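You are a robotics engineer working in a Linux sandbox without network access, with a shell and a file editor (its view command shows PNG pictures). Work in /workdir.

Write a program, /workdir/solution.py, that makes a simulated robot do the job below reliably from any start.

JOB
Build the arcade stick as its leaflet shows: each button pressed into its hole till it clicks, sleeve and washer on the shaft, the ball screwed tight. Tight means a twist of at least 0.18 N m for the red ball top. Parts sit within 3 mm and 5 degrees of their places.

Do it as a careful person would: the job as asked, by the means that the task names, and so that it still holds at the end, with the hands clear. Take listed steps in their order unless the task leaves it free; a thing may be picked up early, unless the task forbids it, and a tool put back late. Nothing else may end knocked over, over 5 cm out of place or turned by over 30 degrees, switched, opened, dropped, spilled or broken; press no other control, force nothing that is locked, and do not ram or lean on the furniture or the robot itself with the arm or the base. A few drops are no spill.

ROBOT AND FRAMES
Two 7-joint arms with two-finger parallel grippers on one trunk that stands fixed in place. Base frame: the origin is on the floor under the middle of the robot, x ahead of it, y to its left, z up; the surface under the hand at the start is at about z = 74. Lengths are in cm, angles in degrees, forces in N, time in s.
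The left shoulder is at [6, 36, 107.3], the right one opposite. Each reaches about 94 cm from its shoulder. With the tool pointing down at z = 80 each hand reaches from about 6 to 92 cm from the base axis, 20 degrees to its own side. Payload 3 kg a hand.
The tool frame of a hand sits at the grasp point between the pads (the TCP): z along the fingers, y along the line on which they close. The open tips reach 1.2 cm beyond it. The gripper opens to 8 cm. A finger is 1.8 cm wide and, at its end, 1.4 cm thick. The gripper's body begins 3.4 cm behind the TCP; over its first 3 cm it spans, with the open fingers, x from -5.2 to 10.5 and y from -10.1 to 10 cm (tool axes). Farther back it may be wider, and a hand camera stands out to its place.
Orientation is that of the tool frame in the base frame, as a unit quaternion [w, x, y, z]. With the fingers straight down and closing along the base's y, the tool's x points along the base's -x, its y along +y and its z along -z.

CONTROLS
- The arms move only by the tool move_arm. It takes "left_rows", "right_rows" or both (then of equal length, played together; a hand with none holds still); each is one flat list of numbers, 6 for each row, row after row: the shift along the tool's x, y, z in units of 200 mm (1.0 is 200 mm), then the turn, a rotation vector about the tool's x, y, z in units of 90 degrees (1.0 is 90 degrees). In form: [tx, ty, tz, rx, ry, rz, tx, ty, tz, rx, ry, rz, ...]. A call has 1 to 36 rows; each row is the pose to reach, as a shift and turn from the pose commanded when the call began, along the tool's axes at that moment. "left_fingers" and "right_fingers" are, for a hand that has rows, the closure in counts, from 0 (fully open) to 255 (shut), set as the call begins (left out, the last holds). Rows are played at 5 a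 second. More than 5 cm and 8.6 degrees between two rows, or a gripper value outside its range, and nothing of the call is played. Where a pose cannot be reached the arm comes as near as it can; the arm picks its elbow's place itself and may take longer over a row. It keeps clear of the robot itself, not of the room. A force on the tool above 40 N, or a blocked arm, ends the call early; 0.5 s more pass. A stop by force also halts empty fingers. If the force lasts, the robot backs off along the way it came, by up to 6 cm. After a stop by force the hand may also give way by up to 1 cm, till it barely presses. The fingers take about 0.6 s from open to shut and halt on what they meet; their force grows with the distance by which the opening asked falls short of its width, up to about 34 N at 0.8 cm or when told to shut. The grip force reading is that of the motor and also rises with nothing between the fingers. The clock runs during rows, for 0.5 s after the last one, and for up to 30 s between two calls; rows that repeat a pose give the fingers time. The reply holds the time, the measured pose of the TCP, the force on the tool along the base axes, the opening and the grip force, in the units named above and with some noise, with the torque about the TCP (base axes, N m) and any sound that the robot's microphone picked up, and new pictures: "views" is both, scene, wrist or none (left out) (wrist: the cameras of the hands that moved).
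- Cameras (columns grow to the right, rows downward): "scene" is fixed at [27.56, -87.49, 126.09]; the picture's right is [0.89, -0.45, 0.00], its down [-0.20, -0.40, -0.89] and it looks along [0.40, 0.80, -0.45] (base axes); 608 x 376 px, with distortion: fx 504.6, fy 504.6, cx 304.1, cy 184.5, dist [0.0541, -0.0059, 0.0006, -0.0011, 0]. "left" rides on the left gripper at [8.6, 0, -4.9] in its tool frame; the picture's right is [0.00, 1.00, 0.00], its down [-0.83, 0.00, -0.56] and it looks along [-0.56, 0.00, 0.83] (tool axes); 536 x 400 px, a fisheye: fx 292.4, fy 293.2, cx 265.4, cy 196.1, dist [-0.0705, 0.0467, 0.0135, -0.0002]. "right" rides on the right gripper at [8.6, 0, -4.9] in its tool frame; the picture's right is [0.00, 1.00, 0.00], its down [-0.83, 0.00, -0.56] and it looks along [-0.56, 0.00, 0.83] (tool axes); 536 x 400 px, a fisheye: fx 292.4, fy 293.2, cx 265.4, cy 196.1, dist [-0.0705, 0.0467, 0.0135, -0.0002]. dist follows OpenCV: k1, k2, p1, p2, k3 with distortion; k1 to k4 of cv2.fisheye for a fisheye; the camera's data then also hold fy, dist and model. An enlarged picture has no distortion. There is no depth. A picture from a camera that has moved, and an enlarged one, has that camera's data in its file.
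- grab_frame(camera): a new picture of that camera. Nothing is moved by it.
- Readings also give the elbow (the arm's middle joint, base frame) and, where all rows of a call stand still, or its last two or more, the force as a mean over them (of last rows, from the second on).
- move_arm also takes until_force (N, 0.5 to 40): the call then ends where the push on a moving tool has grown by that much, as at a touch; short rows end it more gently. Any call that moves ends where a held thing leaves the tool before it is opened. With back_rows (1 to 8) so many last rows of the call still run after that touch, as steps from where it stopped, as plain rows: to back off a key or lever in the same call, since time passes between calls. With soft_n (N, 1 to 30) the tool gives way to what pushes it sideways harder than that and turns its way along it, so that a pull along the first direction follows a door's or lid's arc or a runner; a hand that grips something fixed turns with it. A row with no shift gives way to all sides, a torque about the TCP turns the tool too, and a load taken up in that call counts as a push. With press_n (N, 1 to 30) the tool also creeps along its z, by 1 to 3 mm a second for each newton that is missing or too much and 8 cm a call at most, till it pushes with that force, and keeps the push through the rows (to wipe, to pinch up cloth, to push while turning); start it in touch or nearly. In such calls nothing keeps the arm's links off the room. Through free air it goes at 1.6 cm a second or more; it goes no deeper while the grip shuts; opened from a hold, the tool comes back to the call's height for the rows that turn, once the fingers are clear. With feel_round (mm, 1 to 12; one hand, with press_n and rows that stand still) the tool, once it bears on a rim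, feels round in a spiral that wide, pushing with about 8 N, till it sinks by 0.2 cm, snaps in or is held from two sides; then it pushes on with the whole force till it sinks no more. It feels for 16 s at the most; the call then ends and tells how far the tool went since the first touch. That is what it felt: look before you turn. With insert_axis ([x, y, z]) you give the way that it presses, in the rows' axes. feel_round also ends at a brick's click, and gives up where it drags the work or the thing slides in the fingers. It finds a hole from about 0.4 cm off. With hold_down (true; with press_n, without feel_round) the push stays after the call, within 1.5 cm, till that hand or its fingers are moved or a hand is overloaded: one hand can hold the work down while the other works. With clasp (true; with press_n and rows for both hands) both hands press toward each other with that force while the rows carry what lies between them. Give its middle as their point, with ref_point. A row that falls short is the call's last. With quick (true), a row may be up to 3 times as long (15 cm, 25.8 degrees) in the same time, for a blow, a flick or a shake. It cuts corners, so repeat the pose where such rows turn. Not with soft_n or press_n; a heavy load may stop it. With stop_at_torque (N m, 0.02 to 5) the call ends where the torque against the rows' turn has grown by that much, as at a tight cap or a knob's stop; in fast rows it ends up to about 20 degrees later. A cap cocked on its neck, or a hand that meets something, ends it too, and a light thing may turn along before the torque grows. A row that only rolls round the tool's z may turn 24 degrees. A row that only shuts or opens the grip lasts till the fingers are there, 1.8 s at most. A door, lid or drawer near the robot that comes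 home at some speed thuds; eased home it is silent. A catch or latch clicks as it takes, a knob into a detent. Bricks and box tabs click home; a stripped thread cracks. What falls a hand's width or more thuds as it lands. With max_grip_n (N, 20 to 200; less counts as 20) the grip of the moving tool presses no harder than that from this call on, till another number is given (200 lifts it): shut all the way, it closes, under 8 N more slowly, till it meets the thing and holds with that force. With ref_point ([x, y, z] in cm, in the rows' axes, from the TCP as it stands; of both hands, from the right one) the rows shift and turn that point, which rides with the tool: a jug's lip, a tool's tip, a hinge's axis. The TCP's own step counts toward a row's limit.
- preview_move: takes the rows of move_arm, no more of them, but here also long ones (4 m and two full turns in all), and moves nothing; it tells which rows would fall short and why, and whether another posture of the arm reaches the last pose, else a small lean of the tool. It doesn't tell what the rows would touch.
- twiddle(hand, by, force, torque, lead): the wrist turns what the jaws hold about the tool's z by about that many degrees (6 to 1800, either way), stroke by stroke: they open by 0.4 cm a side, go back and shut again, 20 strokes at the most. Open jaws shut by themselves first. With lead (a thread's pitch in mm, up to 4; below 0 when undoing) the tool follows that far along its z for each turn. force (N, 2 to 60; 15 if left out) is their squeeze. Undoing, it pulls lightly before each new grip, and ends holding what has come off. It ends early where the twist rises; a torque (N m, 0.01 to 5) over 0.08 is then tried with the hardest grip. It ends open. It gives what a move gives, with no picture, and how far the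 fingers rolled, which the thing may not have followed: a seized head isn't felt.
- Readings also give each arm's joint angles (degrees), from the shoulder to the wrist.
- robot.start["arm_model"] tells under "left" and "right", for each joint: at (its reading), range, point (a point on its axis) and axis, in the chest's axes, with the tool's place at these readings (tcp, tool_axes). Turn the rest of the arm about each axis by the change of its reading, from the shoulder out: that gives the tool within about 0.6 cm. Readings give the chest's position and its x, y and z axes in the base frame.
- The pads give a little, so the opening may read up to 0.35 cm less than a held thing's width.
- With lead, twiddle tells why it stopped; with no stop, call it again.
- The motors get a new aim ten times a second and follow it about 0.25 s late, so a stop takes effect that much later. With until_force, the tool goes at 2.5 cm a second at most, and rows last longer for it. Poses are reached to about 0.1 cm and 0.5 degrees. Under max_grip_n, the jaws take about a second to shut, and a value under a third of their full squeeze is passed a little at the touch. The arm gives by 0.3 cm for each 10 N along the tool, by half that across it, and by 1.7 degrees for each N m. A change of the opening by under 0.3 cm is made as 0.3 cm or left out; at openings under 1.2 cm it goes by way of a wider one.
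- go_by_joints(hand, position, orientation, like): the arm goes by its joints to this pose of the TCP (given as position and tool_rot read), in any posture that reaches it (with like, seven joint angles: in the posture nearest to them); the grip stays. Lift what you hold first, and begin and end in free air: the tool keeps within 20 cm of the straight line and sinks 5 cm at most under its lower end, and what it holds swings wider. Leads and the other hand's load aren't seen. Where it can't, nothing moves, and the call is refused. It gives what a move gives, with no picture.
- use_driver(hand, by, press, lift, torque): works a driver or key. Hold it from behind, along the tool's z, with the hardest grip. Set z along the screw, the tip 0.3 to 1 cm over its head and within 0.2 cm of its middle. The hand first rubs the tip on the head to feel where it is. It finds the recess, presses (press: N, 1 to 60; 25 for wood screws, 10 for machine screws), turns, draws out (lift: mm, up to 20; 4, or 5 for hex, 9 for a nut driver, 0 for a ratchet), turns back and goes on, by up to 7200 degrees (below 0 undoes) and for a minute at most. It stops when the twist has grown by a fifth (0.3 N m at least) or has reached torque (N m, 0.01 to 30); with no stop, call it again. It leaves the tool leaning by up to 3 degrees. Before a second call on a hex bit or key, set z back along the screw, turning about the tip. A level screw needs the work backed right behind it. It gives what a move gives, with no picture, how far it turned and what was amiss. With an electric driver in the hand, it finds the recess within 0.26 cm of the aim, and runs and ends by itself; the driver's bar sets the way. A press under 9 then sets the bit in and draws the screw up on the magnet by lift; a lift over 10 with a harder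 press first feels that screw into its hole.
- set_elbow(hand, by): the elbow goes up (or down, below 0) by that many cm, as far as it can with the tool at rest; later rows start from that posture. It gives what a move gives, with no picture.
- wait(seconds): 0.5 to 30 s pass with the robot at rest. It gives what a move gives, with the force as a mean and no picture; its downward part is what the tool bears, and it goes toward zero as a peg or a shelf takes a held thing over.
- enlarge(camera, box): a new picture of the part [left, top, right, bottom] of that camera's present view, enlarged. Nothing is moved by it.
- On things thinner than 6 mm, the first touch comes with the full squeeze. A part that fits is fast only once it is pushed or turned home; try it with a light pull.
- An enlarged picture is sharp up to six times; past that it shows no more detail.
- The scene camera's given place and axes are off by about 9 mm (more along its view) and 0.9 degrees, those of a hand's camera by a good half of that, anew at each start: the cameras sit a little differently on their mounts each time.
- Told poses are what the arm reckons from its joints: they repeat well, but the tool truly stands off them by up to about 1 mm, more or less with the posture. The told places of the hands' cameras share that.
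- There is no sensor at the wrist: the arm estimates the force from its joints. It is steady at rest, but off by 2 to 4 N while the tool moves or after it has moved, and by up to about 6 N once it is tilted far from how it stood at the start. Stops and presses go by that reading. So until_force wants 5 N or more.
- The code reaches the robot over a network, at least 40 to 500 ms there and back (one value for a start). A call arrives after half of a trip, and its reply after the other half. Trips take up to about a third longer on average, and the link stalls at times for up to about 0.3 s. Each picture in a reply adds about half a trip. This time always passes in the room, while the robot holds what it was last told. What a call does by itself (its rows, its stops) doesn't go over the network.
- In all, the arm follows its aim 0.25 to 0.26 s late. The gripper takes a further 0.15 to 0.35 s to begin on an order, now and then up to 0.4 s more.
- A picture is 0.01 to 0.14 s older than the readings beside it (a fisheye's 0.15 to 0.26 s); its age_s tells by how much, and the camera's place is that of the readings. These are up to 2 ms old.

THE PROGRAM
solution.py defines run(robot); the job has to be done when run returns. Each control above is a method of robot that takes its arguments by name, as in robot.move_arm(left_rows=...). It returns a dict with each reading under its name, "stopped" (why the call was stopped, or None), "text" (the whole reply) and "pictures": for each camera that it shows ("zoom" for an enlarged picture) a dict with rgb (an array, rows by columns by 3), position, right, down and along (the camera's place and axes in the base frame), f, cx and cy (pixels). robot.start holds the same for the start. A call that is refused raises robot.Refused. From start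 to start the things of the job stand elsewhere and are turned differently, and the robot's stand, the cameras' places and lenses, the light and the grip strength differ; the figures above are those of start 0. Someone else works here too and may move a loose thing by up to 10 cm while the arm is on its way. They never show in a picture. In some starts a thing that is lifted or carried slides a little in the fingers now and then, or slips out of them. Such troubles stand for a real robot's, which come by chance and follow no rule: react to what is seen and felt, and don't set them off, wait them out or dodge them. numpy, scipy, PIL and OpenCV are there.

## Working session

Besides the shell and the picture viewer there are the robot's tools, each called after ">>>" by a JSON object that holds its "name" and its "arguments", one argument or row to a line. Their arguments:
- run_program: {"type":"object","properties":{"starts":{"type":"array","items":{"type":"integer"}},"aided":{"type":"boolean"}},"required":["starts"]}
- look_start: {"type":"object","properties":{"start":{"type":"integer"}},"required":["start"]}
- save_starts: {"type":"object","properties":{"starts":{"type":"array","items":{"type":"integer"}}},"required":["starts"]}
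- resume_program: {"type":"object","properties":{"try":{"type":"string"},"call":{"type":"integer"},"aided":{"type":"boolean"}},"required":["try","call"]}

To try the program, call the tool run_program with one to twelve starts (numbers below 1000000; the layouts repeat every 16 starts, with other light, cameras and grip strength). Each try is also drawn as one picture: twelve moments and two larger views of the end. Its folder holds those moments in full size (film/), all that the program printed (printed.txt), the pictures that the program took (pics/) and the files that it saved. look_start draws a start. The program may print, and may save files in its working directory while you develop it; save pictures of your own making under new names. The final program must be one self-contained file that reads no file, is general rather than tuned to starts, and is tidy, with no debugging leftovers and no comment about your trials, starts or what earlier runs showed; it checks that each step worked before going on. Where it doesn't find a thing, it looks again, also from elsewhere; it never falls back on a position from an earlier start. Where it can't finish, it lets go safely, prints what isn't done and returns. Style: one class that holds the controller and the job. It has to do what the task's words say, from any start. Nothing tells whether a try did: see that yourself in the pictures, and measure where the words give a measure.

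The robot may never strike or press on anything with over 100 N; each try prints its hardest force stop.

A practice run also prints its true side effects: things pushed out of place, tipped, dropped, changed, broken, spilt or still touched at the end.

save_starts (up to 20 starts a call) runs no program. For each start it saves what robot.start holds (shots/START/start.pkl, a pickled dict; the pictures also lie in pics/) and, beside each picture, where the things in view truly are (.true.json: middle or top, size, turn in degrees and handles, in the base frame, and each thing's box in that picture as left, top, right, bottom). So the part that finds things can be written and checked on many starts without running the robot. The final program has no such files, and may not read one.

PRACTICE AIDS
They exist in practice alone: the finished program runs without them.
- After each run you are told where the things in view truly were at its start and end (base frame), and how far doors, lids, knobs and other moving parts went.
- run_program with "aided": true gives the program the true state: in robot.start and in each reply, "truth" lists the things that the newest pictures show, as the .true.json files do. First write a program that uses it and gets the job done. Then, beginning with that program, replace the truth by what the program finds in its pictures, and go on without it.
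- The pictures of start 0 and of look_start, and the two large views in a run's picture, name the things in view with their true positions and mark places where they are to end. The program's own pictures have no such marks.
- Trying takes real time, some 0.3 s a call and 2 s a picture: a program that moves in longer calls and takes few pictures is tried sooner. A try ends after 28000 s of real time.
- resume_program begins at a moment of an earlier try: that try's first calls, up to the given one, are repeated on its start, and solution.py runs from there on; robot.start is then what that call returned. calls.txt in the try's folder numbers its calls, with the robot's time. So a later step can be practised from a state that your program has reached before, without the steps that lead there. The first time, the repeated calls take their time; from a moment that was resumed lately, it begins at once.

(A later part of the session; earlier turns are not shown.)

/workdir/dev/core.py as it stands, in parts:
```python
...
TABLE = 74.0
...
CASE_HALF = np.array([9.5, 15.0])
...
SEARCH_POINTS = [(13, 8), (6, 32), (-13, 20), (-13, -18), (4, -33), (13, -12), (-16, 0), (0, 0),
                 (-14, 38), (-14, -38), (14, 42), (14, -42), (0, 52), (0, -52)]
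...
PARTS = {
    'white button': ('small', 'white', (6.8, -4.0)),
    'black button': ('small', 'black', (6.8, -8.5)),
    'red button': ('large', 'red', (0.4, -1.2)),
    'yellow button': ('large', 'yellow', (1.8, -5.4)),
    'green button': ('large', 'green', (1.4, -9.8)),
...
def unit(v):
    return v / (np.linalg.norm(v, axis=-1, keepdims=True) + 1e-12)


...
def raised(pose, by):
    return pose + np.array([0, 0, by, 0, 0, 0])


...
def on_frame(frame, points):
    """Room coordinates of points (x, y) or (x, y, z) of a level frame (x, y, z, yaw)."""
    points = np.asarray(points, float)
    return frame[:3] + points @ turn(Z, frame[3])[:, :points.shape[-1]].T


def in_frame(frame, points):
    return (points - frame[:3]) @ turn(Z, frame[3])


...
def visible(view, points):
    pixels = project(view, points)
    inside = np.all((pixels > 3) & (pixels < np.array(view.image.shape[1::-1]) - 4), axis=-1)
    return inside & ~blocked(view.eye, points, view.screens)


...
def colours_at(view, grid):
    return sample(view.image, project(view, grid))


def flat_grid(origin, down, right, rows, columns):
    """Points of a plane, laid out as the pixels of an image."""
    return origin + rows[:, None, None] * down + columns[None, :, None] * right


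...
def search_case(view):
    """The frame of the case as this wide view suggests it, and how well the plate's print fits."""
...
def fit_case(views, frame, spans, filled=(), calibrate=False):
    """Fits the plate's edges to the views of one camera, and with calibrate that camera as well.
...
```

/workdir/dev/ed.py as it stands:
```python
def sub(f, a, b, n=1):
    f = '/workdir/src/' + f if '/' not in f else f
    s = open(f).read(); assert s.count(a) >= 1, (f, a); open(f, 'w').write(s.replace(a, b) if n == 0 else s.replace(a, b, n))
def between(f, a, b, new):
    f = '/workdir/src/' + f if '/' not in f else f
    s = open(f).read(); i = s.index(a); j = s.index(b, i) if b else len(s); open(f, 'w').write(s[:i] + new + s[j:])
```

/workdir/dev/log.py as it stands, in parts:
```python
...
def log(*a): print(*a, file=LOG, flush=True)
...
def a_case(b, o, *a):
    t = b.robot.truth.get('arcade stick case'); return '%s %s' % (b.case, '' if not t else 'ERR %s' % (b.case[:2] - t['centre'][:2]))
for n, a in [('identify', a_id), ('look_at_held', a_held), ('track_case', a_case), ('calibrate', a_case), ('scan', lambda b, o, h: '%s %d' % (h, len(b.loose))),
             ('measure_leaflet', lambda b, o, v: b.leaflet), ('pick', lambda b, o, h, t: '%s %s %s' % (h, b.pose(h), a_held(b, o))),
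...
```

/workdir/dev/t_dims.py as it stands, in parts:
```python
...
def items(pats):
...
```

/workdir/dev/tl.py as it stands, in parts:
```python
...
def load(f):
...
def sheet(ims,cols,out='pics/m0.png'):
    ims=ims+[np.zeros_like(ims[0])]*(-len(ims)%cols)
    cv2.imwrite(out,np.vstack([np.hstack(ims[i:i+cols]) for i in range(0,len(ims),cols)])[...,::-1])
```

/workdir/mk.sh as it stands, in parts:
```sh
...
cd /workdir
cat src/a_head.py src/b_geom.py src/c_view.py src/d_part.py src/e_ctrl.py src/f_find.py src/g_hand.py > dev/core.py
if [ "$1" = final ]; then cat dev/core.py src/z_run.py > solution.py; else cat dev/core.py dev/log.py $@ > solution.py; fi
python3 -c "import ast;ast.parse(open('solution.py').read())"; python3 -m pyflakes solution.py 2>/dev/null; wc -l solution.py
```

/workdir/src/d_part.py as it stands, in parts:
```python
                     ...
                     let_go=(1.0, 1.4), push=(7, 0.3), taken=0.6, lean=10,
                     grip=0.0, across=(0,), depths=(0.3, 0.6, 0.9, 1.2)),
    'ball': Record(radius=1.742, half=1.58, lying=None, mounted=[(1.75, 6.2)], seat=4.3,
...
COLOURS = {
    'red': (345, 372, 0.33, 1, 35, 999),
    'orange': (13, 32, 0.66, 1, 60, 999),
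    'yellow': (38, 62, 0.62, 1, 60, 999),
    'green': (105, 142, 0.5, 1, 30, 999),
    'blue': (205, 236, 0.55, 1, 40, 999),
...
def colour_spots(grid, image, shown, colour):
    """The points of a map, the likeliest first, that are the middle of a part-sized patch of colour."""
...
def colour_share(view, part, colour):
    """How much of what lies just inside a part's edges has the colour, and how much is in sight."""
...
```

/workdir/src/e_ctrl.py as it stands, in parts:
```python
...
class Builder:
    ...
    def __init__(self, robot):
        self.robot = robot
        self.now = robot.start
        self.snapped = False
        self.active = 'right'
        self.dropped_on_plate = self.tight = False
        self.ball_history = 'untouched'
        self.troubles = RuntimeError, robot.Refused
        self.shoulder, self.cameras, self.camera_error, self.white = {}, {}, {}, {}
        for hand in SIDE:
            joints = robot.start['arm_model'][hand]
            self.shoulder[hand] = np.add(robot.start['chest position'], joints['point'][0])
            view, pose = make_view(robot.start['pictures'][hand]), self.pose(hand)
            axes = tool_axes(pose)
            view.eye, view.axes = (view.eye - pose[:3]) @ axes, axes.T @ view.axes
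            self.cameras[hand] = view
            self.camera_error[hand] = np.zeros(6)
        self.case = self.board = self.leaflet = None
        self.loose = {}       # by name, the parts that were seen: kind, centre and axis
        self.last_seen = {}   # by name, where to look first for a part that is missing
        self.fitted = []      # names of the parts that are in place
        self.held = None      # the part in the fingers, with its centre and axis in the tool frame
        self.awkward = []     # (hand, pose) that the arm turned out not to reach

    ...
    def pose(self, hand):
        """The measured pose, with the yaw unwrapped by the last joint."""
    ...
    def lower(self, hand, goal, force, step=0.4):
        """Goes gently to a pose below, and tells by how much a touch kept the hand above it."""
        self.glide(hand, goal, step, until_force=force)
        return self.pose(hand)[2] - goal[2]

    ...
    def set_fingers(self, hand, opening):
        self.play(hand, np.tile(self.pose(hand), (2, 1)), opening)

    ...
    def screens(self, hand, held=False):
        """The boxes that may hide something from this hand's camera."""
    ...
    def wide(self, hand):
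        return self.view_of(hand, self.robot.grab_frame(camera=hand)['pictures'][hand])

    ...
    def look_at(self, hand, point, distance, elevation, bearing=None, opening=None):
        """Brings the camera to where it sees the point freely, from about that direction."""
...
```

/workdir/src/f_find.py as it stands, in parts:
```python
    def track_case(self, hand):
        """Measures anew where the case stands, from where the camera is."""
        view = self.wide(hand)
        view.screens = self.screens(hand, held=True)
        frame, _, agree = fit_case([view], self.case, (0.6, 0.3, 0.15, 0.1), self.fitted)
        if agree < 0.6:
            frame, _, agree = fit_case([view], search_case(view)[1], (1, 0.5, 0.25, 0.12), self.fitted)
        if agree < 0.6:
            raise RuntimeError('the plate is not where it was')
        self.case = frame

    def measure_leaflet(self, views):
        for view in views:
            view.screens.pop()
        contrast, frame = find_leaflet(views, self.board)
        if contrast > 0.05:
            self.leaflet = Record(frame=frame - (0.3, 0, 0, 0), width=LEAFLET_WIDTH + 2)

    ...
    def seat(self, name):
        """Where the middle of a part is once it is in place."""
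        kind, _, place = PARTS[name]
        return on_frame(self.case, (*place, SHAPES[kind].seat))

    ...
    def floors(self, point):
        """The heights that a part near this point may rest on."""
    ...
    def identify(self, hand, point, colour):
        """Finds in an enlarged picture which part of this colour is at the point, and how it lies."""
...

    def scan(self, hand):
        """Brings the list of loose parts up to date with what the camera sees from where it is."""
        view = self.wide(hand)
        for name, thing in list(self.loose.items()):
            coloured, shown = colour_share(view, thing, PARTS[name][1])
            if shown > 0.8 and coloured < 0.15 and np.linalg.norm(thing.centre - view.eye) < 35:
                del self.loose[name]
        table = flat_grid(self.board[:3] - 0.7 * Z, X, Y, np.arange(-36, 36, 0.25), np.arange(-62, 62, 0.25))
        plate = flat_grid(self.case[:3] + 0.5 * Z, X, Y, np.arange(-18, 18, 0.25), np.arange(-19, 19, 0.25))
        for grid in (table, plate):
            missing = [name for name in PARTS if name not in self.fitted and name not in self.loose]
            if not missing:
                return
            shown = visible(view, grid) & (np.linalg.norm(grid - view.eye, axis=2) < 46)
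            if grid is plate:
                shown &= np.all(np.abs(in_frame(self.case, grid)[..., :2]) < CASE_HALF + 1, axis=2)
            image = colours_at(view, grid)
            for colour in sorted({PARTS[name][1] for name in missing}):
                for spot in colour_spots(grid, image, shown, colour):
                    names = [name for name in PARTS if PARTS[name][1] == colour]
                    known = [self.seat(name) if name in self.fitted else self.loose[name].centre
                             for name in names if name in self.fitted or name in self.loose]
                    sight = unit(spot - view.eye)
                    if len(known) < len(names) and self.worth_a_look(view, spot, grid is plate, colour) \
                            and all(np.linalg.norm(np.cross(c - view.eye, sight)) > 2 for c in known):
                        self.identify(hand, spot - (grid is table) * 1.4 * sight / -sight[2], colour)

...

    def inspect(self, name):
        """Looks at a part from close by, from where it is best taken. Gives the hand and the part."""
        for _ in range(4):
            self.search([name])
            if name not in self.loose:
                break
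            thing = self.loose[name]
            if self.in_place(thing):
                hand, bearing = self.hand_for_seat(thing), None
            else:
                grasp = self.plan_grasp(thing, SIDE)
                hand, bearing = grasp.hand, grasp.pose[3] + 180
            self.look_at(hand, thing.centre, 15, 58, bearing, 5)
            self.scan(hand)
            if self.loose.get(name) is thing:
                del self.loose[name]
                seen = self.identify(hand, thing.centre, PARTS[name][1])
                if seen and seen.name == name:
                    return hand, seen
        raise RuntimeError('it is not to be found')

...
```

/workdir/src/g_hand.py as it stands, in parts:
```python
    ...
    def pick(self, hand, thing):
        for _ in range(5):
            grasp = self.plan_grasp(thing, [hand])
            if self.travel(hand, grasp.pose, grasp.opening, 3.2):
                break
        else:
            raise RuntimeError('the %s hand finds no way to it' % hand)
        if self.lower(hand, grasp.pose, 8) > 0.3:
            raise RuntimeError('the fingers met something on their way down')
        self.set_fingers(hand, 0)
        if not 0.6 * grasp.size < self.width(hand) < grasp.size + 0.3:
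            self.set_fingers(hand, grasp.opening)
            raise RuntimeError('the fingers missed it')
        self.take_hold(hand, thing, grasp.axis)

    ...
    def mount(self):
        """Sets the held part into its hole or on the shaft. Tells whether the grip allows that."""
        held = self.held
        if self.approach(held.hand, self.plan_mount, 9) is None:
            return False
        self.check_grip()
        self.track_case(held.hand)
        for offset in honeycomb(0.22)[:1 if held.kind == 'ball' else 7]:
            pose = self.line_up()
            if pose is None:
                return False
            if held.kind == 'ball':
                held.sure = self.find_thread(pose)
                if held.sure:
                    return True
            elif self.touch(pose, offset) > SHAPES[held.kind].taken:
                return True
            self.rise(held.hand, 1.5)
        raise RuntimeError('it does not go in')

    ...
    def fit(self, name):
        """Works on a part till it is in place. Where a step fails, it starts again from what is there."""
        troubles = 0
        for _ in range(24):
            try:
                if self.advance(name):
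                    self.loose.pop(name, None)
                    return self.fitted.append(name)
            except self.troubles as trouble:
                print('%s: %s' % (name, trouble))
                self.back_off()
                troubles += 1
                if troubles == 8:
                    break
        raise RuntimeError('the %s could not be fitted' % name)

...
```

>>> {"name": "resume_program", "arguments": {
  "try": "runs/014_start22",
  "call": 324,
  "aided": true
}}

```text
start 22: the program ran to its end; ended at 564 s after 85 calls; force stops 0; side effects: none; picture: runs/020_start22/film.png
truly, at the start (base frame, cm): shaft sleeve middle [77.7, 31.9, 76.6], turned -123.0 degrees; red dust washer middle [66.5, 34.0, 76.5], turned -90.0 degrees; red arcade button middle [69.0, -28.7, 75.3], turned -76.0 degrees; yellow arcade button middle [59.2, -31.5, 75.3], turned 58.0 degrees; green arcade button middle [56.8, -21.3, 76.5], turned -173.0 degrees; blue arcade button middle [80.1, -15.4, 75.3], turned -30.0 degrees; orange arcade button middle [51.5, -24.6, 75.3], turned -70.0 degrees; purple arcade button middle [59.3, -12.6, 76.5], turned 83.0 degrees; white arcade button middle [51.0, 29.6, 75.3], turned 103.0 degrees; black arcade button middle [81.0, 37.9, 75.3], turned 149.0 degrees; red ball top middle [59.0, 34.0, 76.9], turned -170.0 degrees; arcade stick case middle [67.0, 6.0, 79.5], turned -90.0 degrees; arcade stick board middle [67.0, 6.0, 75.4], turned -90.0 degrees
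truly, at the end (base frame, cm): shaft sleeve middle [65.9, 14.2, 81.6], turned -127.0 degrees; red dust washer middle [47.2, 14.6, 74.1], turned -46.0 degrees; red arcade button middle [67.4, 4.8, 79.7], turned -77.0 degrees; yellow arcade button middle [68.8, 0.6, 79.7], turned 119.0 degrees; green arcade button middle [68.4, -3.8, 79.7], turned 87.0 degrees; blue arcade button middle [62.6, 5.4, 79.7], turned -30.0 degrees; orange arcade button middle [64.0, 1.2, 79.7], turned -108.0 degrees; purple arcade button middle [63.6, -3.2, 79.7], turned 134.0 degrees; red ball top middle [59.0, 34.0, 76.9], turned -170.0 degrees; arcade stick case middle [67.0, 6.0, 79.5], turned -90.0 degrees; arcade stick board middle [67.0, 6.0, 75.4], turned -90.0 degrees
```

```bash
cd /workdir && grep -v "stopped: stopped in row\| lower left" runs/020_start22/log.txt | cut -c1-220; tail -n 5 runs/020_start22/printed.txt
```

```text
449 #1 p0 identify washer [66.53 34.12 76.46] share 0.89 score 66 tilt 0 hd -1 ERR [ 0.03  0.12 -0.04] tilt 0/0
459 #6 p0 pick left [ 66.49  34.12  80.09 -50.05  -0.16   0.2 ] washer sure True c [-0.01  0.    0.62] a [-0.01  0.01 -1.  ] w 3.59 ERR [-0.1   0.02 -0.13] tilt 0/6
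down ([47.1, 14.0, 74.1], 0, [3.8, 3.8, 0.2])
470 #14 p1 identify washer [47.12 14.14 74.04] share 0.86 score 64 tilt 0 hd -20 ERR [ 0.02  0.14 -0.06] tilt 0/0
touch touch [47.11 14.09 75.24  0.11 -0.    0.11] [0.7, -0.2, 0.6]
shut 3.61 [47.11 14.1  75.24  0.11 -0.    0.11] [0.4, -0.3, 0.5] ([47.1, 14.1, 74.1], 0, [3.8, 3.8, 0.2])
lifted 3.61 ([47.1, 14.1, 76.1], 0, [3.8, 3.8, 0.2])
shaken 3.61 ([47.2, 14.1, 75.7], 0, [3.8, 3.8, 0.2])
493 #29 p2 identify washer [47.1  14.3  74.04] share 0.87 score 64 tilt 0 hd -18 ERR [ 0.    0.1  -0.06] tilt 0/0
press2 touch [47.09 14.3  75.22  0.    0.23  0.11] [0.5, -0.4, 0.7]
shut 3.59 [47.13 14.29 75.21  0.    0.23  0.11] [0.7, -0.4, 2.1] ([47.1, 14.3, 74.1], 0, [3.8, 3.8, 0.2])
lifted 3.59 ([47.1, 14.3, 76.1], 0, [3.8, 3.8, 0.2])
shaken 3.59 ([47.2, 14.3, 75.8], 0, [3.8, 3.8, 0.2])
518 #44 p3 identify washer [47.17 14.44 74.04] share 0.86 score 64 tilt 0 hd -22 ERR [-0.03  0.14 -0.06] tilt 0/0
press5 touch [47.18 14.43 75.23 -0.    0.    0.  ] [-0.2, -0.6, 1.0]
shut 3.59 [47.22 14.39 75.22  0.    0.    0.  ] [-0.5, -0.5, 4.2] ([47.2, 14.4, 74.1], 0, [3.8, 3.8, 0.2])
lifted 3.59 ([47.2, 14.4, 76.0], 0, [3.8, 3.8, 0.2])
shaken 3.59 ([47.2, 14.4, 75.7], 0, [3.8, 3.8, 0.2])
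543 #59 p4 identify washer [47.24 14.6  74.03] share 0.86 score 64 tilt 0 hd -12 ERR [ 0.04  0.1  -0.07] tilt 0/0
pitch touch [ 47.75  14.58  75.43  -0.03 -14.93   0.24] [1.1, -1.2, 1.7]
shut 3.59 [ 47.72  14.6   75.43   0.12 -15.29  -0.02] [0.7, -0.4, -0.4] ([47.2, 14.6, 74.1], 0, [3.8, 3.8, 0.2])
lifted 3.59 ([47.2, 14.6, 76.1], 0, [3.8, 3.8, 0.2])
shaken 3.59 ([47.2, 14.6, 75.5], 1, [3.8, 3.8, 0.2])
```

```bash
cd /workdir && grep -h "identify white\|track_case" runs/014_start22/log.txt runs/014_start2/log.txt runs/014_start24/log.txt runs/014_start19/log.txt | grep -A1 "white" | cut -c1-110 | head -40; ls runs/014_start22 | head -40 | tr '\n' ' '
```

```text
58 #40 p13 identify white button [51.13 29.69 75.27] share 0.75 score 67 tilt 0 hd -18 ERR [ 0.13  0.09 -0.03]
92 #68 p27 identify white button [50.95 29.72 75.24] share 0.81 score 71 tilt 0 hd 116 ERR [-0.05  0.12 -0.06]
106 #76 p28 track_case [66.99  6.14 80.08 -0.16] ERR [-0.01  0.14]
119 #88 p31 identify white button [73.75  2.11 79.77] share 0.86 score 64 tilt 0 hd 53 ERR [-0.05  0.11 -0.03]
145 #104 p34 track_case [67.01  6.12 80.08 -0.2 ] ERR [0.01 0.12]
--
80 #52 p17 identify white button [50.09 23.53 75.37] share 0.71 score 54 tilt 180 hd 132 ERR [-0.01 -0.07  0.0
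119 #85 p32 identify white button [50.11 23.54 75.35] share 0.78 score 60 tilt 180 hd -132 ERR [ 0.01 -0.06  0
146 #102 p35 identify white button [46.08 -6.64 75.31] share 0.82 score 75 tilt 83 hd -93 ERR [0.18 0.06 0.01]
151 #106 p37 identify white button [45.97 -6.64 75.39] share 0.82 score 69 tilt 83 hd -93 ERR [0.07 0.06 0.09]
165 #114 p38 track_case [67.01 -9.03 80.35  0.52] ERR [ 0.01 -0.03]
178 #126 p41 identify white button [ 73.91 -12.93  79.94] share 0.88 score 66 tilt 0 hd 156 ERR [0.11 0.07 0.1
204 #142 p44 track_case [67.03 -9.03 80.31  0.42] ERR [ 0.03 -0.03]
--
84 #46 p17 identify white button [62.21 35.04 75.3 ] share 0.84 score 81 tilt 0 hd -13 ERR [ 0.11 -0.06  0.  ]
122 #69 p28 identify white button [62.13 35.06 75.27] share 0.89 score 82 tilt 0 hd 0 ERR [ 0.03 -0.04 -0.03] 
138 #77 p29 track_case [77.02  6.02 80.14  0.1 ] ERR [0.02 0.02]
153 #89 p32 identify white button [83.82  1.93 79.82] share 0.85 score 63 tilt 1 hd 64 ERR [ 0.02 -0.07  0.02]
191 #107 p35 track_case [76.95  6.11 80.23  0.12] ERR [-0.05  0.11]
--
69 #42 p15 identify white button [81.23 43.3  75.21] share 0.75 score 66 tilt 0 hd 154 ERR [-0.37 -0.4  -0.09]
107 #65 p26 identify white button [81.53 43.59 75.3 ] share 0.84 score 75 tilt 0 hd 40 ERR [-0.07 -0.11  0.  ]
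122 #73 p27 track_case [71.83  5.92 80.14  0.51] ERR [-0.17 -0.08]
137 #85 p30 identify white button [78.68  1.96 79.81] share 0.84 score 61 tilt 1 hd 93 ERR [-0.12 -0.04  0.01]
166 #101 p33 track_case [71.73  5.92 80.12  0.56] ERR [-0.27 -0.08]
calls.txt film film.png log.txt p000_calibrate_w.pkl p001_calibrate_w.pkl p002_calibrate_w.pkl p003_calibrate_w.pkl p004__w.pkl p005_calibrate_w.pkl p006_calibrate_w.pkl p007_calibrate_w.pkl p008_calibrate_w.pkl p009__w.pkl p010_scan_w.pkl p011_identify_z.pkl p012_identify_z.pkl p013_identify_z.pkl p014_scan_w.pkl p015_identify_z.pkl p016_identify_z.pkl p017_scan_w.pkl p018_scan_w.pkl p019_identify_z.pkl p020_identify_z.pkl p021_identify_z.pkl p022_identify_z.pkl p023_scan_w.pkl p024_identify_z.pkl p025_identify_z.pkl p026_scan_w.pkl p027_identify_z.pkl p028_track_case_w.pkl p029_look_at_held_z.pkl p030_scan_w.pkl p031_identify_z.pkl p032_scan_w.pkl p033_identify_z.pkl p034_track_case_w.pkl p035_look_at_held_z.pkl 
```

```bash
cd /workdir && python3 - <<'EOF'
exec(open('/workdir/dev/tl.py').read())
ims=[]
for f in ['014_start22/p034_track_case_w','014_start2/p044_track_case_w','014_start24/p035_track_case_w','014_start19/p033_track_case_w']:
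    d,b,v=load('runs/%s.pkl'%f)
    g=flat_grid(b.case[:3]+0.5*Z,-X,-Y,np.arange(-11,11,.1),np.arange(-16,16,.1))
    im=colours_at(v,g); ims.append(np.clip(im,0,255).astype(np.uint8))
    print(f,b.white[d['hand']],colours_at(v,on_frame(b.case,[[(6.8,-4,.8),(4.5,-2.8,0),(-6,-13,0),(-1.5,12,0),(-8.5,10,0)]]))[0].mean(1))
sheet(ims,2)
EOF
```

```text
014_start22/p034_track_case_w [141.94 147.08 150.58] [235.88 166.59 169.62 190.99 170.58]
014_start2/p044_track_case_w [120.41 133.74 142.89] [271.8  202.83 206.4  129.49  93.14]
014_start24/p035_track_case_w [139.23 134.81 133.49] [268.29 193.33   7.51 126.74 103.59]
014_start19/p033_track_case_w [124.7  125.32 125.52] [241.05 162.84 170.03 118.53 158.37]
```

View /workdir/pics/m0.png

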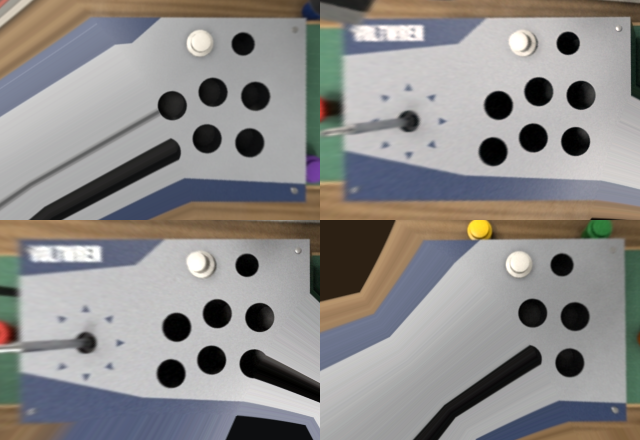

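```bash
cd /workdir && python3 - <<'EOF'
exec(open('dev/ed.py').read())
between('f_find.py', "    def scan(self, hand):", "    def inspect(self", '''    def known_places(self, colour):
        """The middles of the parts of this colour that are accounted for, and whether all of them are."""
        names = [name for name in PARTS if PARTS[name][1] == colour]
        places = [self.seat(name) if name in self.fitted else self.loose[name].centre
                  for name in names if name in self.fitted or name in self.loose]
        return places, len(places) == len(names)

    def scan(self, hand, on_plate=False):
        """Brings the list of loose parts up to date with what the camera sees of the table or plate."""
        view = self.wide(hand)
        for name, thing in list(self.loose.items()):
            coloured, shown = colour_share(view, thing, PARTS[name][1])
            if shown > 0.8 and coloured < 0.15 and np.linalg.norm(thing.centre - view.eye) < 35:
                del self.loose[name]
        middle = np.append(self.board[:2], 0.5 + (self.case[2] if on_plate else TABLE))
        grid = flat_grid(middle, X, Y, np.arange(-36, 36, 0.25), np.arange(-62, 62, 0.25))
        shown = visible(view, grid) & (np.linalg.norm(grid - view.eye, axis=2) < 46)
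        images = dict.fromkeys(COLOURS, colours_at(view, grid))
        holes = []
        if on_plate:
            shown &= np.all(np.abs(in_frame(self.case, grid)[..., :2]) < CASE_HALF + 1, axis=2)
            images['white'] = images['white'] * 112 / np.percentile(images['white'][shown], 65)
            holes = [on_frame(self.case, place) for _, _, place in PARTS.values()]
        for colour, image in images.items():
            if self.known_places(colour)[1]:
                continue
            for spot in colour_spots(grid, image, shown, colour):
                places, complete = self.known_places(colour)
                sight = unit(spot - view.eye)
                if not complete and all(np.linalg.norm(np.cross(place - view.eye, sight)) > 2
                                        for place in places + (holes if colour == 'black' else [])):
                    self.identify(hand, spot + 1.2 * sight / sight[2], colour)

    def search(self, names):
        """Looks over the table, from one place after another, till these parts are found."""
        stops = [on_frame(self.board, point) for point in SEARCH_POINTS]
        lead = self.last_seen.get(names[0])
        if lead is not None:
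            stops = [lead] + sorted(stops, key=lambda stop: np.linalg.norm(stop - lead))
        for stop in stops:
            if all(name in self.loose for name in names):
                break
            hand = 'left' if stop[1] > 0 else 'right'
            self.look_at(hand, stop, 27, 75, opening=8)
            self.scan(hand)
            if self.case[2] in self.floors(stop) and self.track_case(hand):
                self.scan(hand, on_plate=True)

''')
between('f_find.py', "    def track_case", "    def measure_leaflet", '''    def track_case(self, hand):
        """Measures anew where the case stands, from where the camera is. Tells whether it could."""
        view = self.wide(hand)
        view.screens = self.screens(hand, held=True)
        frame, _, agree = fit_case([view], self.case, (0.6, 0.3, 0.15, 0.1), self.fitted)
        if agree < 0.6:
            frame, _, agree = fit_case([view], search_case(view)[1], (1, 0.5, 0.25, 0.12), self.fitted)
        if agree >= 0.6:
            self.case = frame
        return agree >= 0.6

''')
sub('g_hand.py', "        self.track_case(held.hand)\n", '''        for bearing in (180, 90, 270, None):
            if self.track_case(held.hand):
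                break
            if bearing is None:
                raise RuntimeError('the plate is not to be seen')
            self.look_at(held.hand, self.case[:3], 26, 65, bearing)
''')
sub('e_ctrl.py', "self.dropped_on_plate = self.tight = False", "self.tight = False")
sub('g_hand.py', "        troubles = 0\n", "        self.snapped, troubles = False, 0\n")
sub('d_part.py', "depths=(0.3, 0.6, 0.9, 1.2))", "depths=(0.3, 0.6, 0.9, 1.4))")
sub('g_hand.py', '''            raise RuntimeError('the fingers met something on their way down')
        self.set_fingers(hand, 0)
''', '''            raise RuntimeError('the fingers met something on their way down')
        if thing.kind == 'washer' and grasp.pose[2] - thing.centre[2] > 1.2:
            self.lower(hand, raised(grasp.pose, -0.55), 5, 0.15)
        self.set_fingers(hand, 0)
''')
sub('dev/log.py', "('scan', lambda b, o, h: ", "('scan', lambda b, o, h, *a: ")
sub('dev/log.py', "('track_case', a_case)", "('track_case', lambda b, o, *a: '%s %s' % (o, a_case(b, o)))")
EOF
./mk.sh
```

```text
1661 solution.py
```

>>> {"name": "run_program", "arguments": {
  "starts": [19,20,21,26,28,29],
  "aided": true
}}

```text
start 19: the program ran to its end; ended at 1215 s after 601 calls; force stops 0; side effects: none; picture: runs/021_start19/film.png
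truly, at the start (base frame, cm): shaft sleeve middle [66.1, 40.4, 74.6], turned -180.0 degrees; red dust washer middle [71.5, 34.0, 76.5], turned -90.0 degrees; red arcade button middle [57.6, -19.9, 75.3], turned -46.0 degrees; yellow arcade button middle [85.3, 6.5, 75.3], turned 102.0 degrees; green arcade button middle [85.4, -9.8, 75.3], turned -23.0 degrees; blue arcade button middle [65.1, -30.2, 75.6], turned -3.0 degrees; orange arcade button middle [70.3, -16.8, 76.5], turned -5.0 degrees; purple arcade button middle [58.9, -26.2, 75.3], turned 158.0 degrees; white arcade button middle [81.6, 43.7, 75.3], turned -140.0 degrees; black arcade button middle [68.3, 43.4, 75.3], turned -143.0 degrees; red ball top middle [53.3, 27.5, 75.7], turned -91.0 degrees; arcade stick case middle [72.0, 6.0, 79.5], turned -90.0 degrees; arcade stick board middle [72.0, 6.0, 75.4], turned -90.0 degrees
truly, at the end (base frame, cm): shaft sleeve middle [70.7, 14.3, 81.6], turned 67.0 degrees; red dust washer middle [70.7, 14.2, 80.3], turned -90.0 degrees; red arcade button middle [72.4, 4.9, 79.7], turned -46.0 degrees; yellow arcade button middle [73.8, 0.7, 79.7], turned 172.0 degrees; green arcade button middle [73.4, -3.7, 79.7], turned -89.0 degrees; blue arcade button middle [67.6, 5.5, 79.7], turned 57.0 degrees; orange arcade button middle [69.0, 1.3, 79.7], turned 65.0 degrees; purple arcade button middle [68.6, -3.1, 79.7], turned -172.0 degrees; white arcade button middle [78.8, 2.1, 79.7], turned 163.0 degrees; black arcade button middle [78.8, -2.4, 79.7], turned -75.0 degrees; red ball top middle [70.7, 14.3, 84.6], turned -140.0 degrees
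The arcade stick is built.
t 1215 cpu 70

start 20: the program ran to its end; ended at 616 s after 446 calls; force stops 0; side effects: none; picture: runs/021_start20/film.png
truly, at the start (base frame, cm): shaft sleeve middle [74.9, 9.1, 75.4], turned 30.0 degrees; red dust washer middle [61.5, 24.0, 76.5], turned -90.0 degrees; red arcade button middle [48.5, -32.2, 75.3], turned 16.0 degrees; yellow arcade button middle [67.3, -29.5, 76.5], turned -153.0 degrees; green arcade button middle [59.7, -40.7, 75.3], turned 6.0 degrees; blue arcade button middle [77.6, -35.2, 75.3], turned 98.0 degrees; orange arcade button middle [70.7, -39.9, 75.6], turned 167.0 degrees; purple arcade button middle [53.9, -40.9, 75.3], turned 133.0 degrees; white arcade button middle [45.2, 16.1, 75.3], turned 99.0 degrees; black arcade button middle [55.8, 18.9, 76.5], turned -150.0 degrees; red ball top middle [69.7, 23.9, 76.9], turned 60.0 degrees; arcade stick case middle [62.0, -4.0, 79.5], turned -90.0 degrees; arcade stick board middle [62.0, -4.0, 75.4], turned -90.0 degrees
truly, at the end (base frame, cm): shaft sleeve middle [60.8, 4.3, 81.6], turned 31.0 degrees; red dust washer middle [60.8, 4.2, 80.3], turned -87.0 degrees; red arcade button middle [62.4, -5.1, 79.7], turned 12.0 degrees; yellow arcade button middle [63.8, -9.3, 79.7], turned -142.0 degrees; green arcade button middle [63.5, -13.7, 79.7], turned -54.0 degrees; blue arcade button middle [57.6, -4.6, 79.7], turned 98.0 degrees; orange arcade button middle [59.0, -8.8, 79.7], turned -80.0 degrees; purple arcade button middle [58.7, -13.2, 79.7], turned -176.0 degrees; white arcade button middle [68.8, -7.9, 79.7], turned 99.0 degrees; black arcade button middle [68.9, -12.4, 79.7], turned -150.0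 degrees; red ball top middle [67.1, -2.4, 81.9], turned 142.0 degrees
ball: it is no longer where it was
ball: it is no longer where it was
ball: it is no longer where it was
ball: it is no longer where it was
ball: it is no longer where it was
ball: it is no longer where it was
ball: it is no longer where it was
ball: it is no longer where it was
Stopped: the ball could not be fitted.
Not done: ball.
t 616 cpu 62

start 21: the program ran to its end; ended at 868 s after 440 calls; force stops 0; side effects: none; picture: runs/021_start21/film.png
truly, at the start (base frame, cm): shaft sleeve middle [78.1, 30.3, 75.4], turned -165.0 degrees; red dust washer middle [71.5, 24.0, 76.5], turned -90.0 degrees; red arcade button middle [61.0, -32.9, 76.5], turned 87.0 degrees; yellow arcade button middle [55.9, -29.6, 75.3], turned -71.0 degrees; green arcade button middle [69.1, -39.5, 75.3], turned 102.0 degrees; blue arcade button middle [86.3, -36.0, 75.6], turned -81.0 degrees; orange arcade button middle [58.4, -1.2, 75.3], turned -23.0 degrees; purple arcade button middle [75.6, -31.2, 76.5], turned 90.0 degrees; white arcade button middle [85.6, 10.0, 75.3], turned 167.0 degrees; black arcade button middle [58.2, 18.0, 75.3], turned 5.0 degrees; red ball top middle [54.2, 25.0, 75.7], turned 5.0 degrees; arcade stick case middle [72.0, -4.0, 79.5], turned -90.0 degrees; arcade stick board middle [72.0, -4.0, 75.4], turned -90.0 degrees
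truly, at the end (base frame, cm): shaft sleeve middle [70.7, 4.2, 81.6], turned -164.0 degrees; red dust washer middle [70.7, 4.2, 80.3], turned -90.0 degrees; red arcade button middle [72.4, -5.1, 79.7], turned 87.0 degrees; yellow arcade button middle [73.8, -9.3, 79.7], turned -71.0 degrees; green arcade button middle [73.4, -13.7, 79.7], turned 72.0 degrees; blue arcade button middle [67.6, -4.5, 79.7], turned -47.0 degrees; orange arcade button middle [69.0, -8.7, 79.7], turned -64.0 degrees; purple arcade button middle [68.6, -13.1, 79.7], turned 80.0 degrees; white arcade button middle [78.8, -7.9, 79.7], turned 139.0 degrees; black arcade button middle [78.8, -12.4, 79.7], turned -56.0 degrees; red ball top middle [70.7, 4.3, 84.6], turned 28.0 degrees
The arcade stick is built.
t 868 cpu 63

start 26: the program ran to its end; ended at 887 s after 418 calls; force stops 0; side effects: none; picture: runs/021_start26/film.png
truly, at the start (base frame, cm): shaft sleeve middle [71.2, 23.9, 76.6], turned -154.0 degrees; red dust washer middle [66.5, 19.0, 76.5], turned -90.0 degrees; red arcade button middle [77.0, -44.1, 75.6], turned 148.0 degrees; yellow arcade button middle [80.3, -3.2, 75.3], turned -156.0 degrees; green arcade button middle [80.6, -21.3, 75.3], turned 74.0 degrees; blue arcade button middle [57.8, -43.5, 75.3], turned -145.0 degrees; orange arcade button middle [71.9, -44.4, 75.3], turned 84.0 degrees; purple arcade button middle [49.7, -32.9, 75.3], turned -103.0 degrees; white arcade button middle [80.0, 17.7, 75.3], turned 7.0 degrees; black arcade button middle [56.2, 21.3, 76.5], turned -9.0 degrees; red ball top middle [45.7, 9.7, 75.7], turned -99.0 degrees; arcade stick case middle [67.0, -9.0, 79.5], turned -90.0 degrees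; arcade stick board middle [67.0, -9.0, 75.4], turned -90.0 degrees; arcade stick leaflet middle [95.2, -7.0, 87.3], turned -87.0 degrees
truly, at the end (base frame, cm): shaft sleeve middle [65.8, -0.7, 81.6], turned -157.0 degrees; red dust washer middle [65.7, -0.7, 80.3], turned -90.0 degrees; red arcade button middle [67.4, -10.1, 79.7], turned -136.0 degrees; yellow arcade button middle [68.8, -14.3, 79.7], turned -94.0 degrees; green arcade button middle [68.4, -18.7, 79.7], turned 133.0 degrees; blue arcade button middle [62.6, -9.5, 79.7], turned 154.0 degrees; orange arcade button middle [64.0, -13.7, 79.7], turned 134.0 degrees; purple arcade button middle [63.6, -18.1, 79.7], turned -113.0 degrees; white arcade button middle [73.8, -12.9, 79.7], turned -28.0 degrees; black arcade button middle [73.8, -17.4, 79.7], turned -48.0 degrees; red ball top middle [65.8, -0.7, 84.6], turned -156.0 degrees
yellow button: the fingers met something on their way down
The arcade stick is built.
t 887 cpu 63

start 28: the program ran to its end; ended at 697 s after 394 calls; force stops 0; side effects: none; picture: runs/021_start28/film.png
truly, at the start (base frame, cm): shaft sleeve middle [81.4, 34.8, 75.4], turned 80.0 degrees; red dust washer middle [66.5, 29.0, 76.5], turned -90.0 degrees; red arcade button middle [59.2, -31.5, 76.5], turned 104.0 degrees; yellow arcade button middle [65.5, -24.5, 76.5], turned -95.0 degrees; green arcade button middle [70.5, -34.6, 75.3], turned -74.0 degrees; blue arcade button middle [76.1, -33.7, 75.7], turned 119.0 degrees; orange arcade button middle [54.0, -24.5, 75.3], turned -57.0 degrees; purple arcade button middle [81.5, -20.4, 75.6], turned -118.0 degrees; white arcade button middle [69.4, 38.3, 75.3], turned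 174.0 degrees; black arcade button middle [57.2, 29.0, 76.5], turned -59.0 degrees; red ball top middle [50.6, 27.3, 75.7], turned 23.0 degrees; arcade stick case middle [67.0, 1.0, 79.5], turned -90.0 degrees; arcade stick board middle [67.0, 1.0, 75.4], turned -90.0 degrees
truly, at the end (base frame, cm): shaft sleeve middle [65.8, 9.3, 81.6], turned 77.0 degrees; red dust washer middle [65.8, 9.3, 80.3], turned -90.0 degrees; red arcade button middle [67.4, -0.1, 79.7], turned 139.0 degrees; yellow arcade button middle [68.8, -4.3, 79.7], turned -95.0 degrees; green arcade button middle [68.4, -8.7, 79.7], turned -74.0 degrees; blue arcade button middle [62.6, 0.5, 79.7], turned 48.0 degrees; orange arcade button middle [64.0, -3.7, 79.7], turned -7.0 degrees; purple arcade button middle [63.6, -8.1, 79.7], turned -128.0 degrees; white arcade button middle [73.8, -2.9, 79.7], turned 174.0 degrees; black arcade button middle [73.8, -7.4, 79.7], turned -89.0 degrees; red ball top middle [65.8, 9.3, 84.6], turned 5.0 degrees
The arcade stick is built.
t 697 cpu 56

start 29: the program ran to its end; ended at 728 s after 408 calls; force stops 0; side effects: none; picture: runs/021_start29/film.png
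truly, at the start (base frame, cm): shaft sleeve middle [86.0, 40.4, 74.6], turned -83.0 degrees; red dust washer middle [71.5, 39.0, 76.5], turned -90.0 degrees; red arcade button middle [80.0, -7.6, 76.5], turned -133.0 degrees; yellow arcade button middle [57.7, -23.0, 75.3], turned 122.0 degrees; green arcade button middle [67.8, -24.3, 75.3], turned 63.0 degrees; blue arcade button middle [76.2, -26.8, 75.3], turned 67.0 degrees; orange arcade button middle [55.2, 13.6, 75.3], turned 43.0 degrees; purple arcade button middle [65.3, -9.6, 76.5], turned -144.0 degrees; white arcade button middle [68.4, 47.9, 75.3], turned 103.0 degrees; black arcade button middle [57.2, 32.3, 75.3], turned -83.0 degrees; red ball top middle [62.3, 38.0, 76.9], turned 37.0 degrees
truly, at the end (base frame, cm): shaft sleeve middle [70.8, 19.2, 81.6], turned 112.0 degrees; red dust washer middle [70.8, 19.2, 80.3], turned -90.0 degrees; red arcade button middle [72.4, 9.9, 79.7], turned -133.0 degrees; yellow arcade button middle [73.8, 5.7, 79.7], turned 51.0 degrees; green arcade button middle [73.4, 1.3, 79.7], turned 34.0 degrees; blue arcade button middle [67.6, 10.4, 79.7], turned 28.0 degrees; orange arcade button middle [69.0, 6.2, 79.7], turned -16.0 degrees; purple arcade button middle [68.6, 1.8, 79.7], turned -163.0 degrees; white arcade button middle [78.8, 7.1, 79.7], turned 105.0 degrees; black arcade button middle [78.8, 2.6, 79.7], turned 27.0 degrees; red ball top middle [70.7, 19.3, 84.6], turned 22.0 degrees
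The arcade stick is built.
t 728 cpu 57
```

```bash
cd /workdir; cat > dev/lg.sh <<'EOF'
#!/bin/bash
# lg.sh run pattern-after
sed -n "/$2/,\$p" runs/$1/log.txt | sed 's/stopped in row [0-9]* ([a-z]* hand): //; s/; the commanded pose.*got//; s/; the commanded pose is now the measured one//; s/the force on the tool changed by as much as was asked/FORCE/' | grep -v "stopped: FORCE\| scan " | cut -c1-${4:-170} | head -${3:-40}
EOF
chmod +x dev/lg.sh; dev/lg.sh 021_start20 "======= washer" 34; echo; grep -A3 -B6 "met something" runs/021_start26/log.txt | cut -c1-230 | head -14
```

```text
480 #345 p89 fit ======= washer cpu 53
484 #349 p91 identify ball [69.79 23.94 76.79] share 0.96 score 35 tilt 0 hd 0 ERR [ 0.09  0.04 -0.11] tilt 0/0
487 #352 p92 identify ball [69.77 23.96 76.8 ] share 0.92 score 33 tilt 0 hd 0 ERR [ 0.07  0.06 -0.1 ] tilt 0/0
491 #355 p93 identify ball [69.77 23.94 76.79] share 0.97 score 36 tilt 0 hd 0 ERR [ 0.07  0.04 -0.11] tilt 0/0
495 #358 p94 identify ball [69.72 23.96 76.77] share 0.96 score 35 tilt 0 hd 0 ERR [ 0.02  0.06 -0.13] tilt 0/0
504 #362 p95 identify ball [69.77 23.99 76.78] share 0.92 score 33 tilt 0 hd 0 ERR [ 0.07  0.09 -0.12] tilt 0/0
509 #365 p95 lower left goal [69.77 23.99 77.28 40.    0.    0.  ] short -0.05 F [-0.7 -0.1  1. ]
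513 #367 p95 pick left [69.82 23.97 80.26 39.88 -0.04  0.11] ball sure True c [0.01 0.   0.46] a [-0.  0. -1.] w 3.29 ERR [ 0.11  0.17 -0.1 ] tilt 0/1
516 #370 p96 track_case True [62.2  -3.95 80.14  0.48] ERR [ 0.2  -0.05]
518 #373 p97 look_at_held ball sure True c [ 0.04 -0.06  0.43] a [-0.  0. -1.] w 3.29 ERR [ 0.15  0.12 -0.08] tilt 0/1
522 #375 p97 lower left goal [61.37  4.31 84.98 40.    0.    0.  ] short 0.90 F [0.7 0.7 0.5]
522 #375 p97 touch [0.45 0.  ] depth -0.02
525 #377 p97 lower left goal [60.92  4.31 84.98 40.    0.    0.  ] short 0.54 F [ 1.2  2.  -3.7]
525 #377 p97 touch [0. 0.] depth 0.34
525 #377 p97 mount True
   #378 twiddle the grip shut on nothing [60.91  4.15 85.93] [-0.01  0.21  0.09]
552 #380 p97 screw False
555 #384 p99 identify ball [60.83  4.87 81.52] share 0.86 score 30 tilt 0 hd 0 ERR [-6.27  7.27 -0.38] tilt 0/35
558 #387 p100 identify red none at [60.83  4.87 81.52]
562 #392 p102 identify ball [60.78  4.93 81.68] share 0.52 score 12 tilt 0 hd 0 ERR [-6.32  7.33 -0.22] tilt 0/35
565 #395 p103 identify red none at [60.78  4.93 81.68]
569 #400 p105 identify ball [60.79  4.96 81.7 ] share 0.53 score 12 tilt 0 hd 0 ERR [-6.31  7.36 -0.2 ] tilt 0/35
572 #403 p106 identify red none at [60.79  4.96 81.7 ]
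577 #408 p108 identify ball [60.82  4.93 81.68] share 0.52 score 11 tilt 0 hd 0 ERR [-6.28  7.33 -0.22] tilt 0/35
580 #411 p109 identify red none at [60.82  4.93 81.68]
584 #416 p111 identify ball [60.81  4.91 81.66] share 0.52 score 12 tilt 0 hd 0 ERR [-6.29  7.31 -0.24] tilt 0/35
587 #419 p112 identify red none at [60.81  4.91 81.66]
592 #424 p114 identify ball [60.81  4.92 81.67] share 0.51 score 11 tilt 0 hd 0 ERR [-6.29  7.32 -0.23] tilt 0/35
595 #427 p115 identify red none at [60.81  4.92 81.67]
599 #432 p117 identify ball [60.81  4.91 81.69] share 0.54 score 13 tilt 0 hd 0 ERR [-6.29  7.31 -0.21] tilt 0/35
602 #435 p118 identify red none at [60.81  4.91 81.69]
607 #440 p120 identify ball [60.8   4.9  81.69] share 0.53 score 12 tilt 0 hd 0 ERR [-6.3   7.3  -0.21] tilt 0/35
610 #443 p121 identify red none at [60.8   4.9  81.69]
612 #444 fit raised RuntimeError('the ball could not be fitted')

299 #166 p46 press 
299 #166 p46 fit ======= red button cpu 25
306 #169 p47 scan right 8
306 #170 p48 identify yellow button [80.31 -3.09 75.3 ] share 0.82 score 77 tilt 0 hd -116 ERR [ 0.01  0.11 -0.  ] tilt 0/0
   #173 stopped: stopped in row 8 (right hand): the force on the tool changed by as much as was asked; the commanded pose now lies on the row's line, as far along as the tool got [] [80.26 -3.12 77.85] [ 0.7 -2.7  1.6] 4.64
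315 #173 p48 lower right goal [80.26 -3.09 76.59  0.   -5.    0.  ] short 1.26 F [ 0.7 -2.7  1.6]
315 #173 pick raised RuntimeError('the fingers met something on their way down')
322 #178 p50 identify yellow button [81.54 -5.84 75.33] share 0.84 score 90 tilt 0 hd -169 ERR [0.04 0.06 0.03] tilt 0/0
322 #178 p50 scan right 8
329 #181 p51 scan right 8
```

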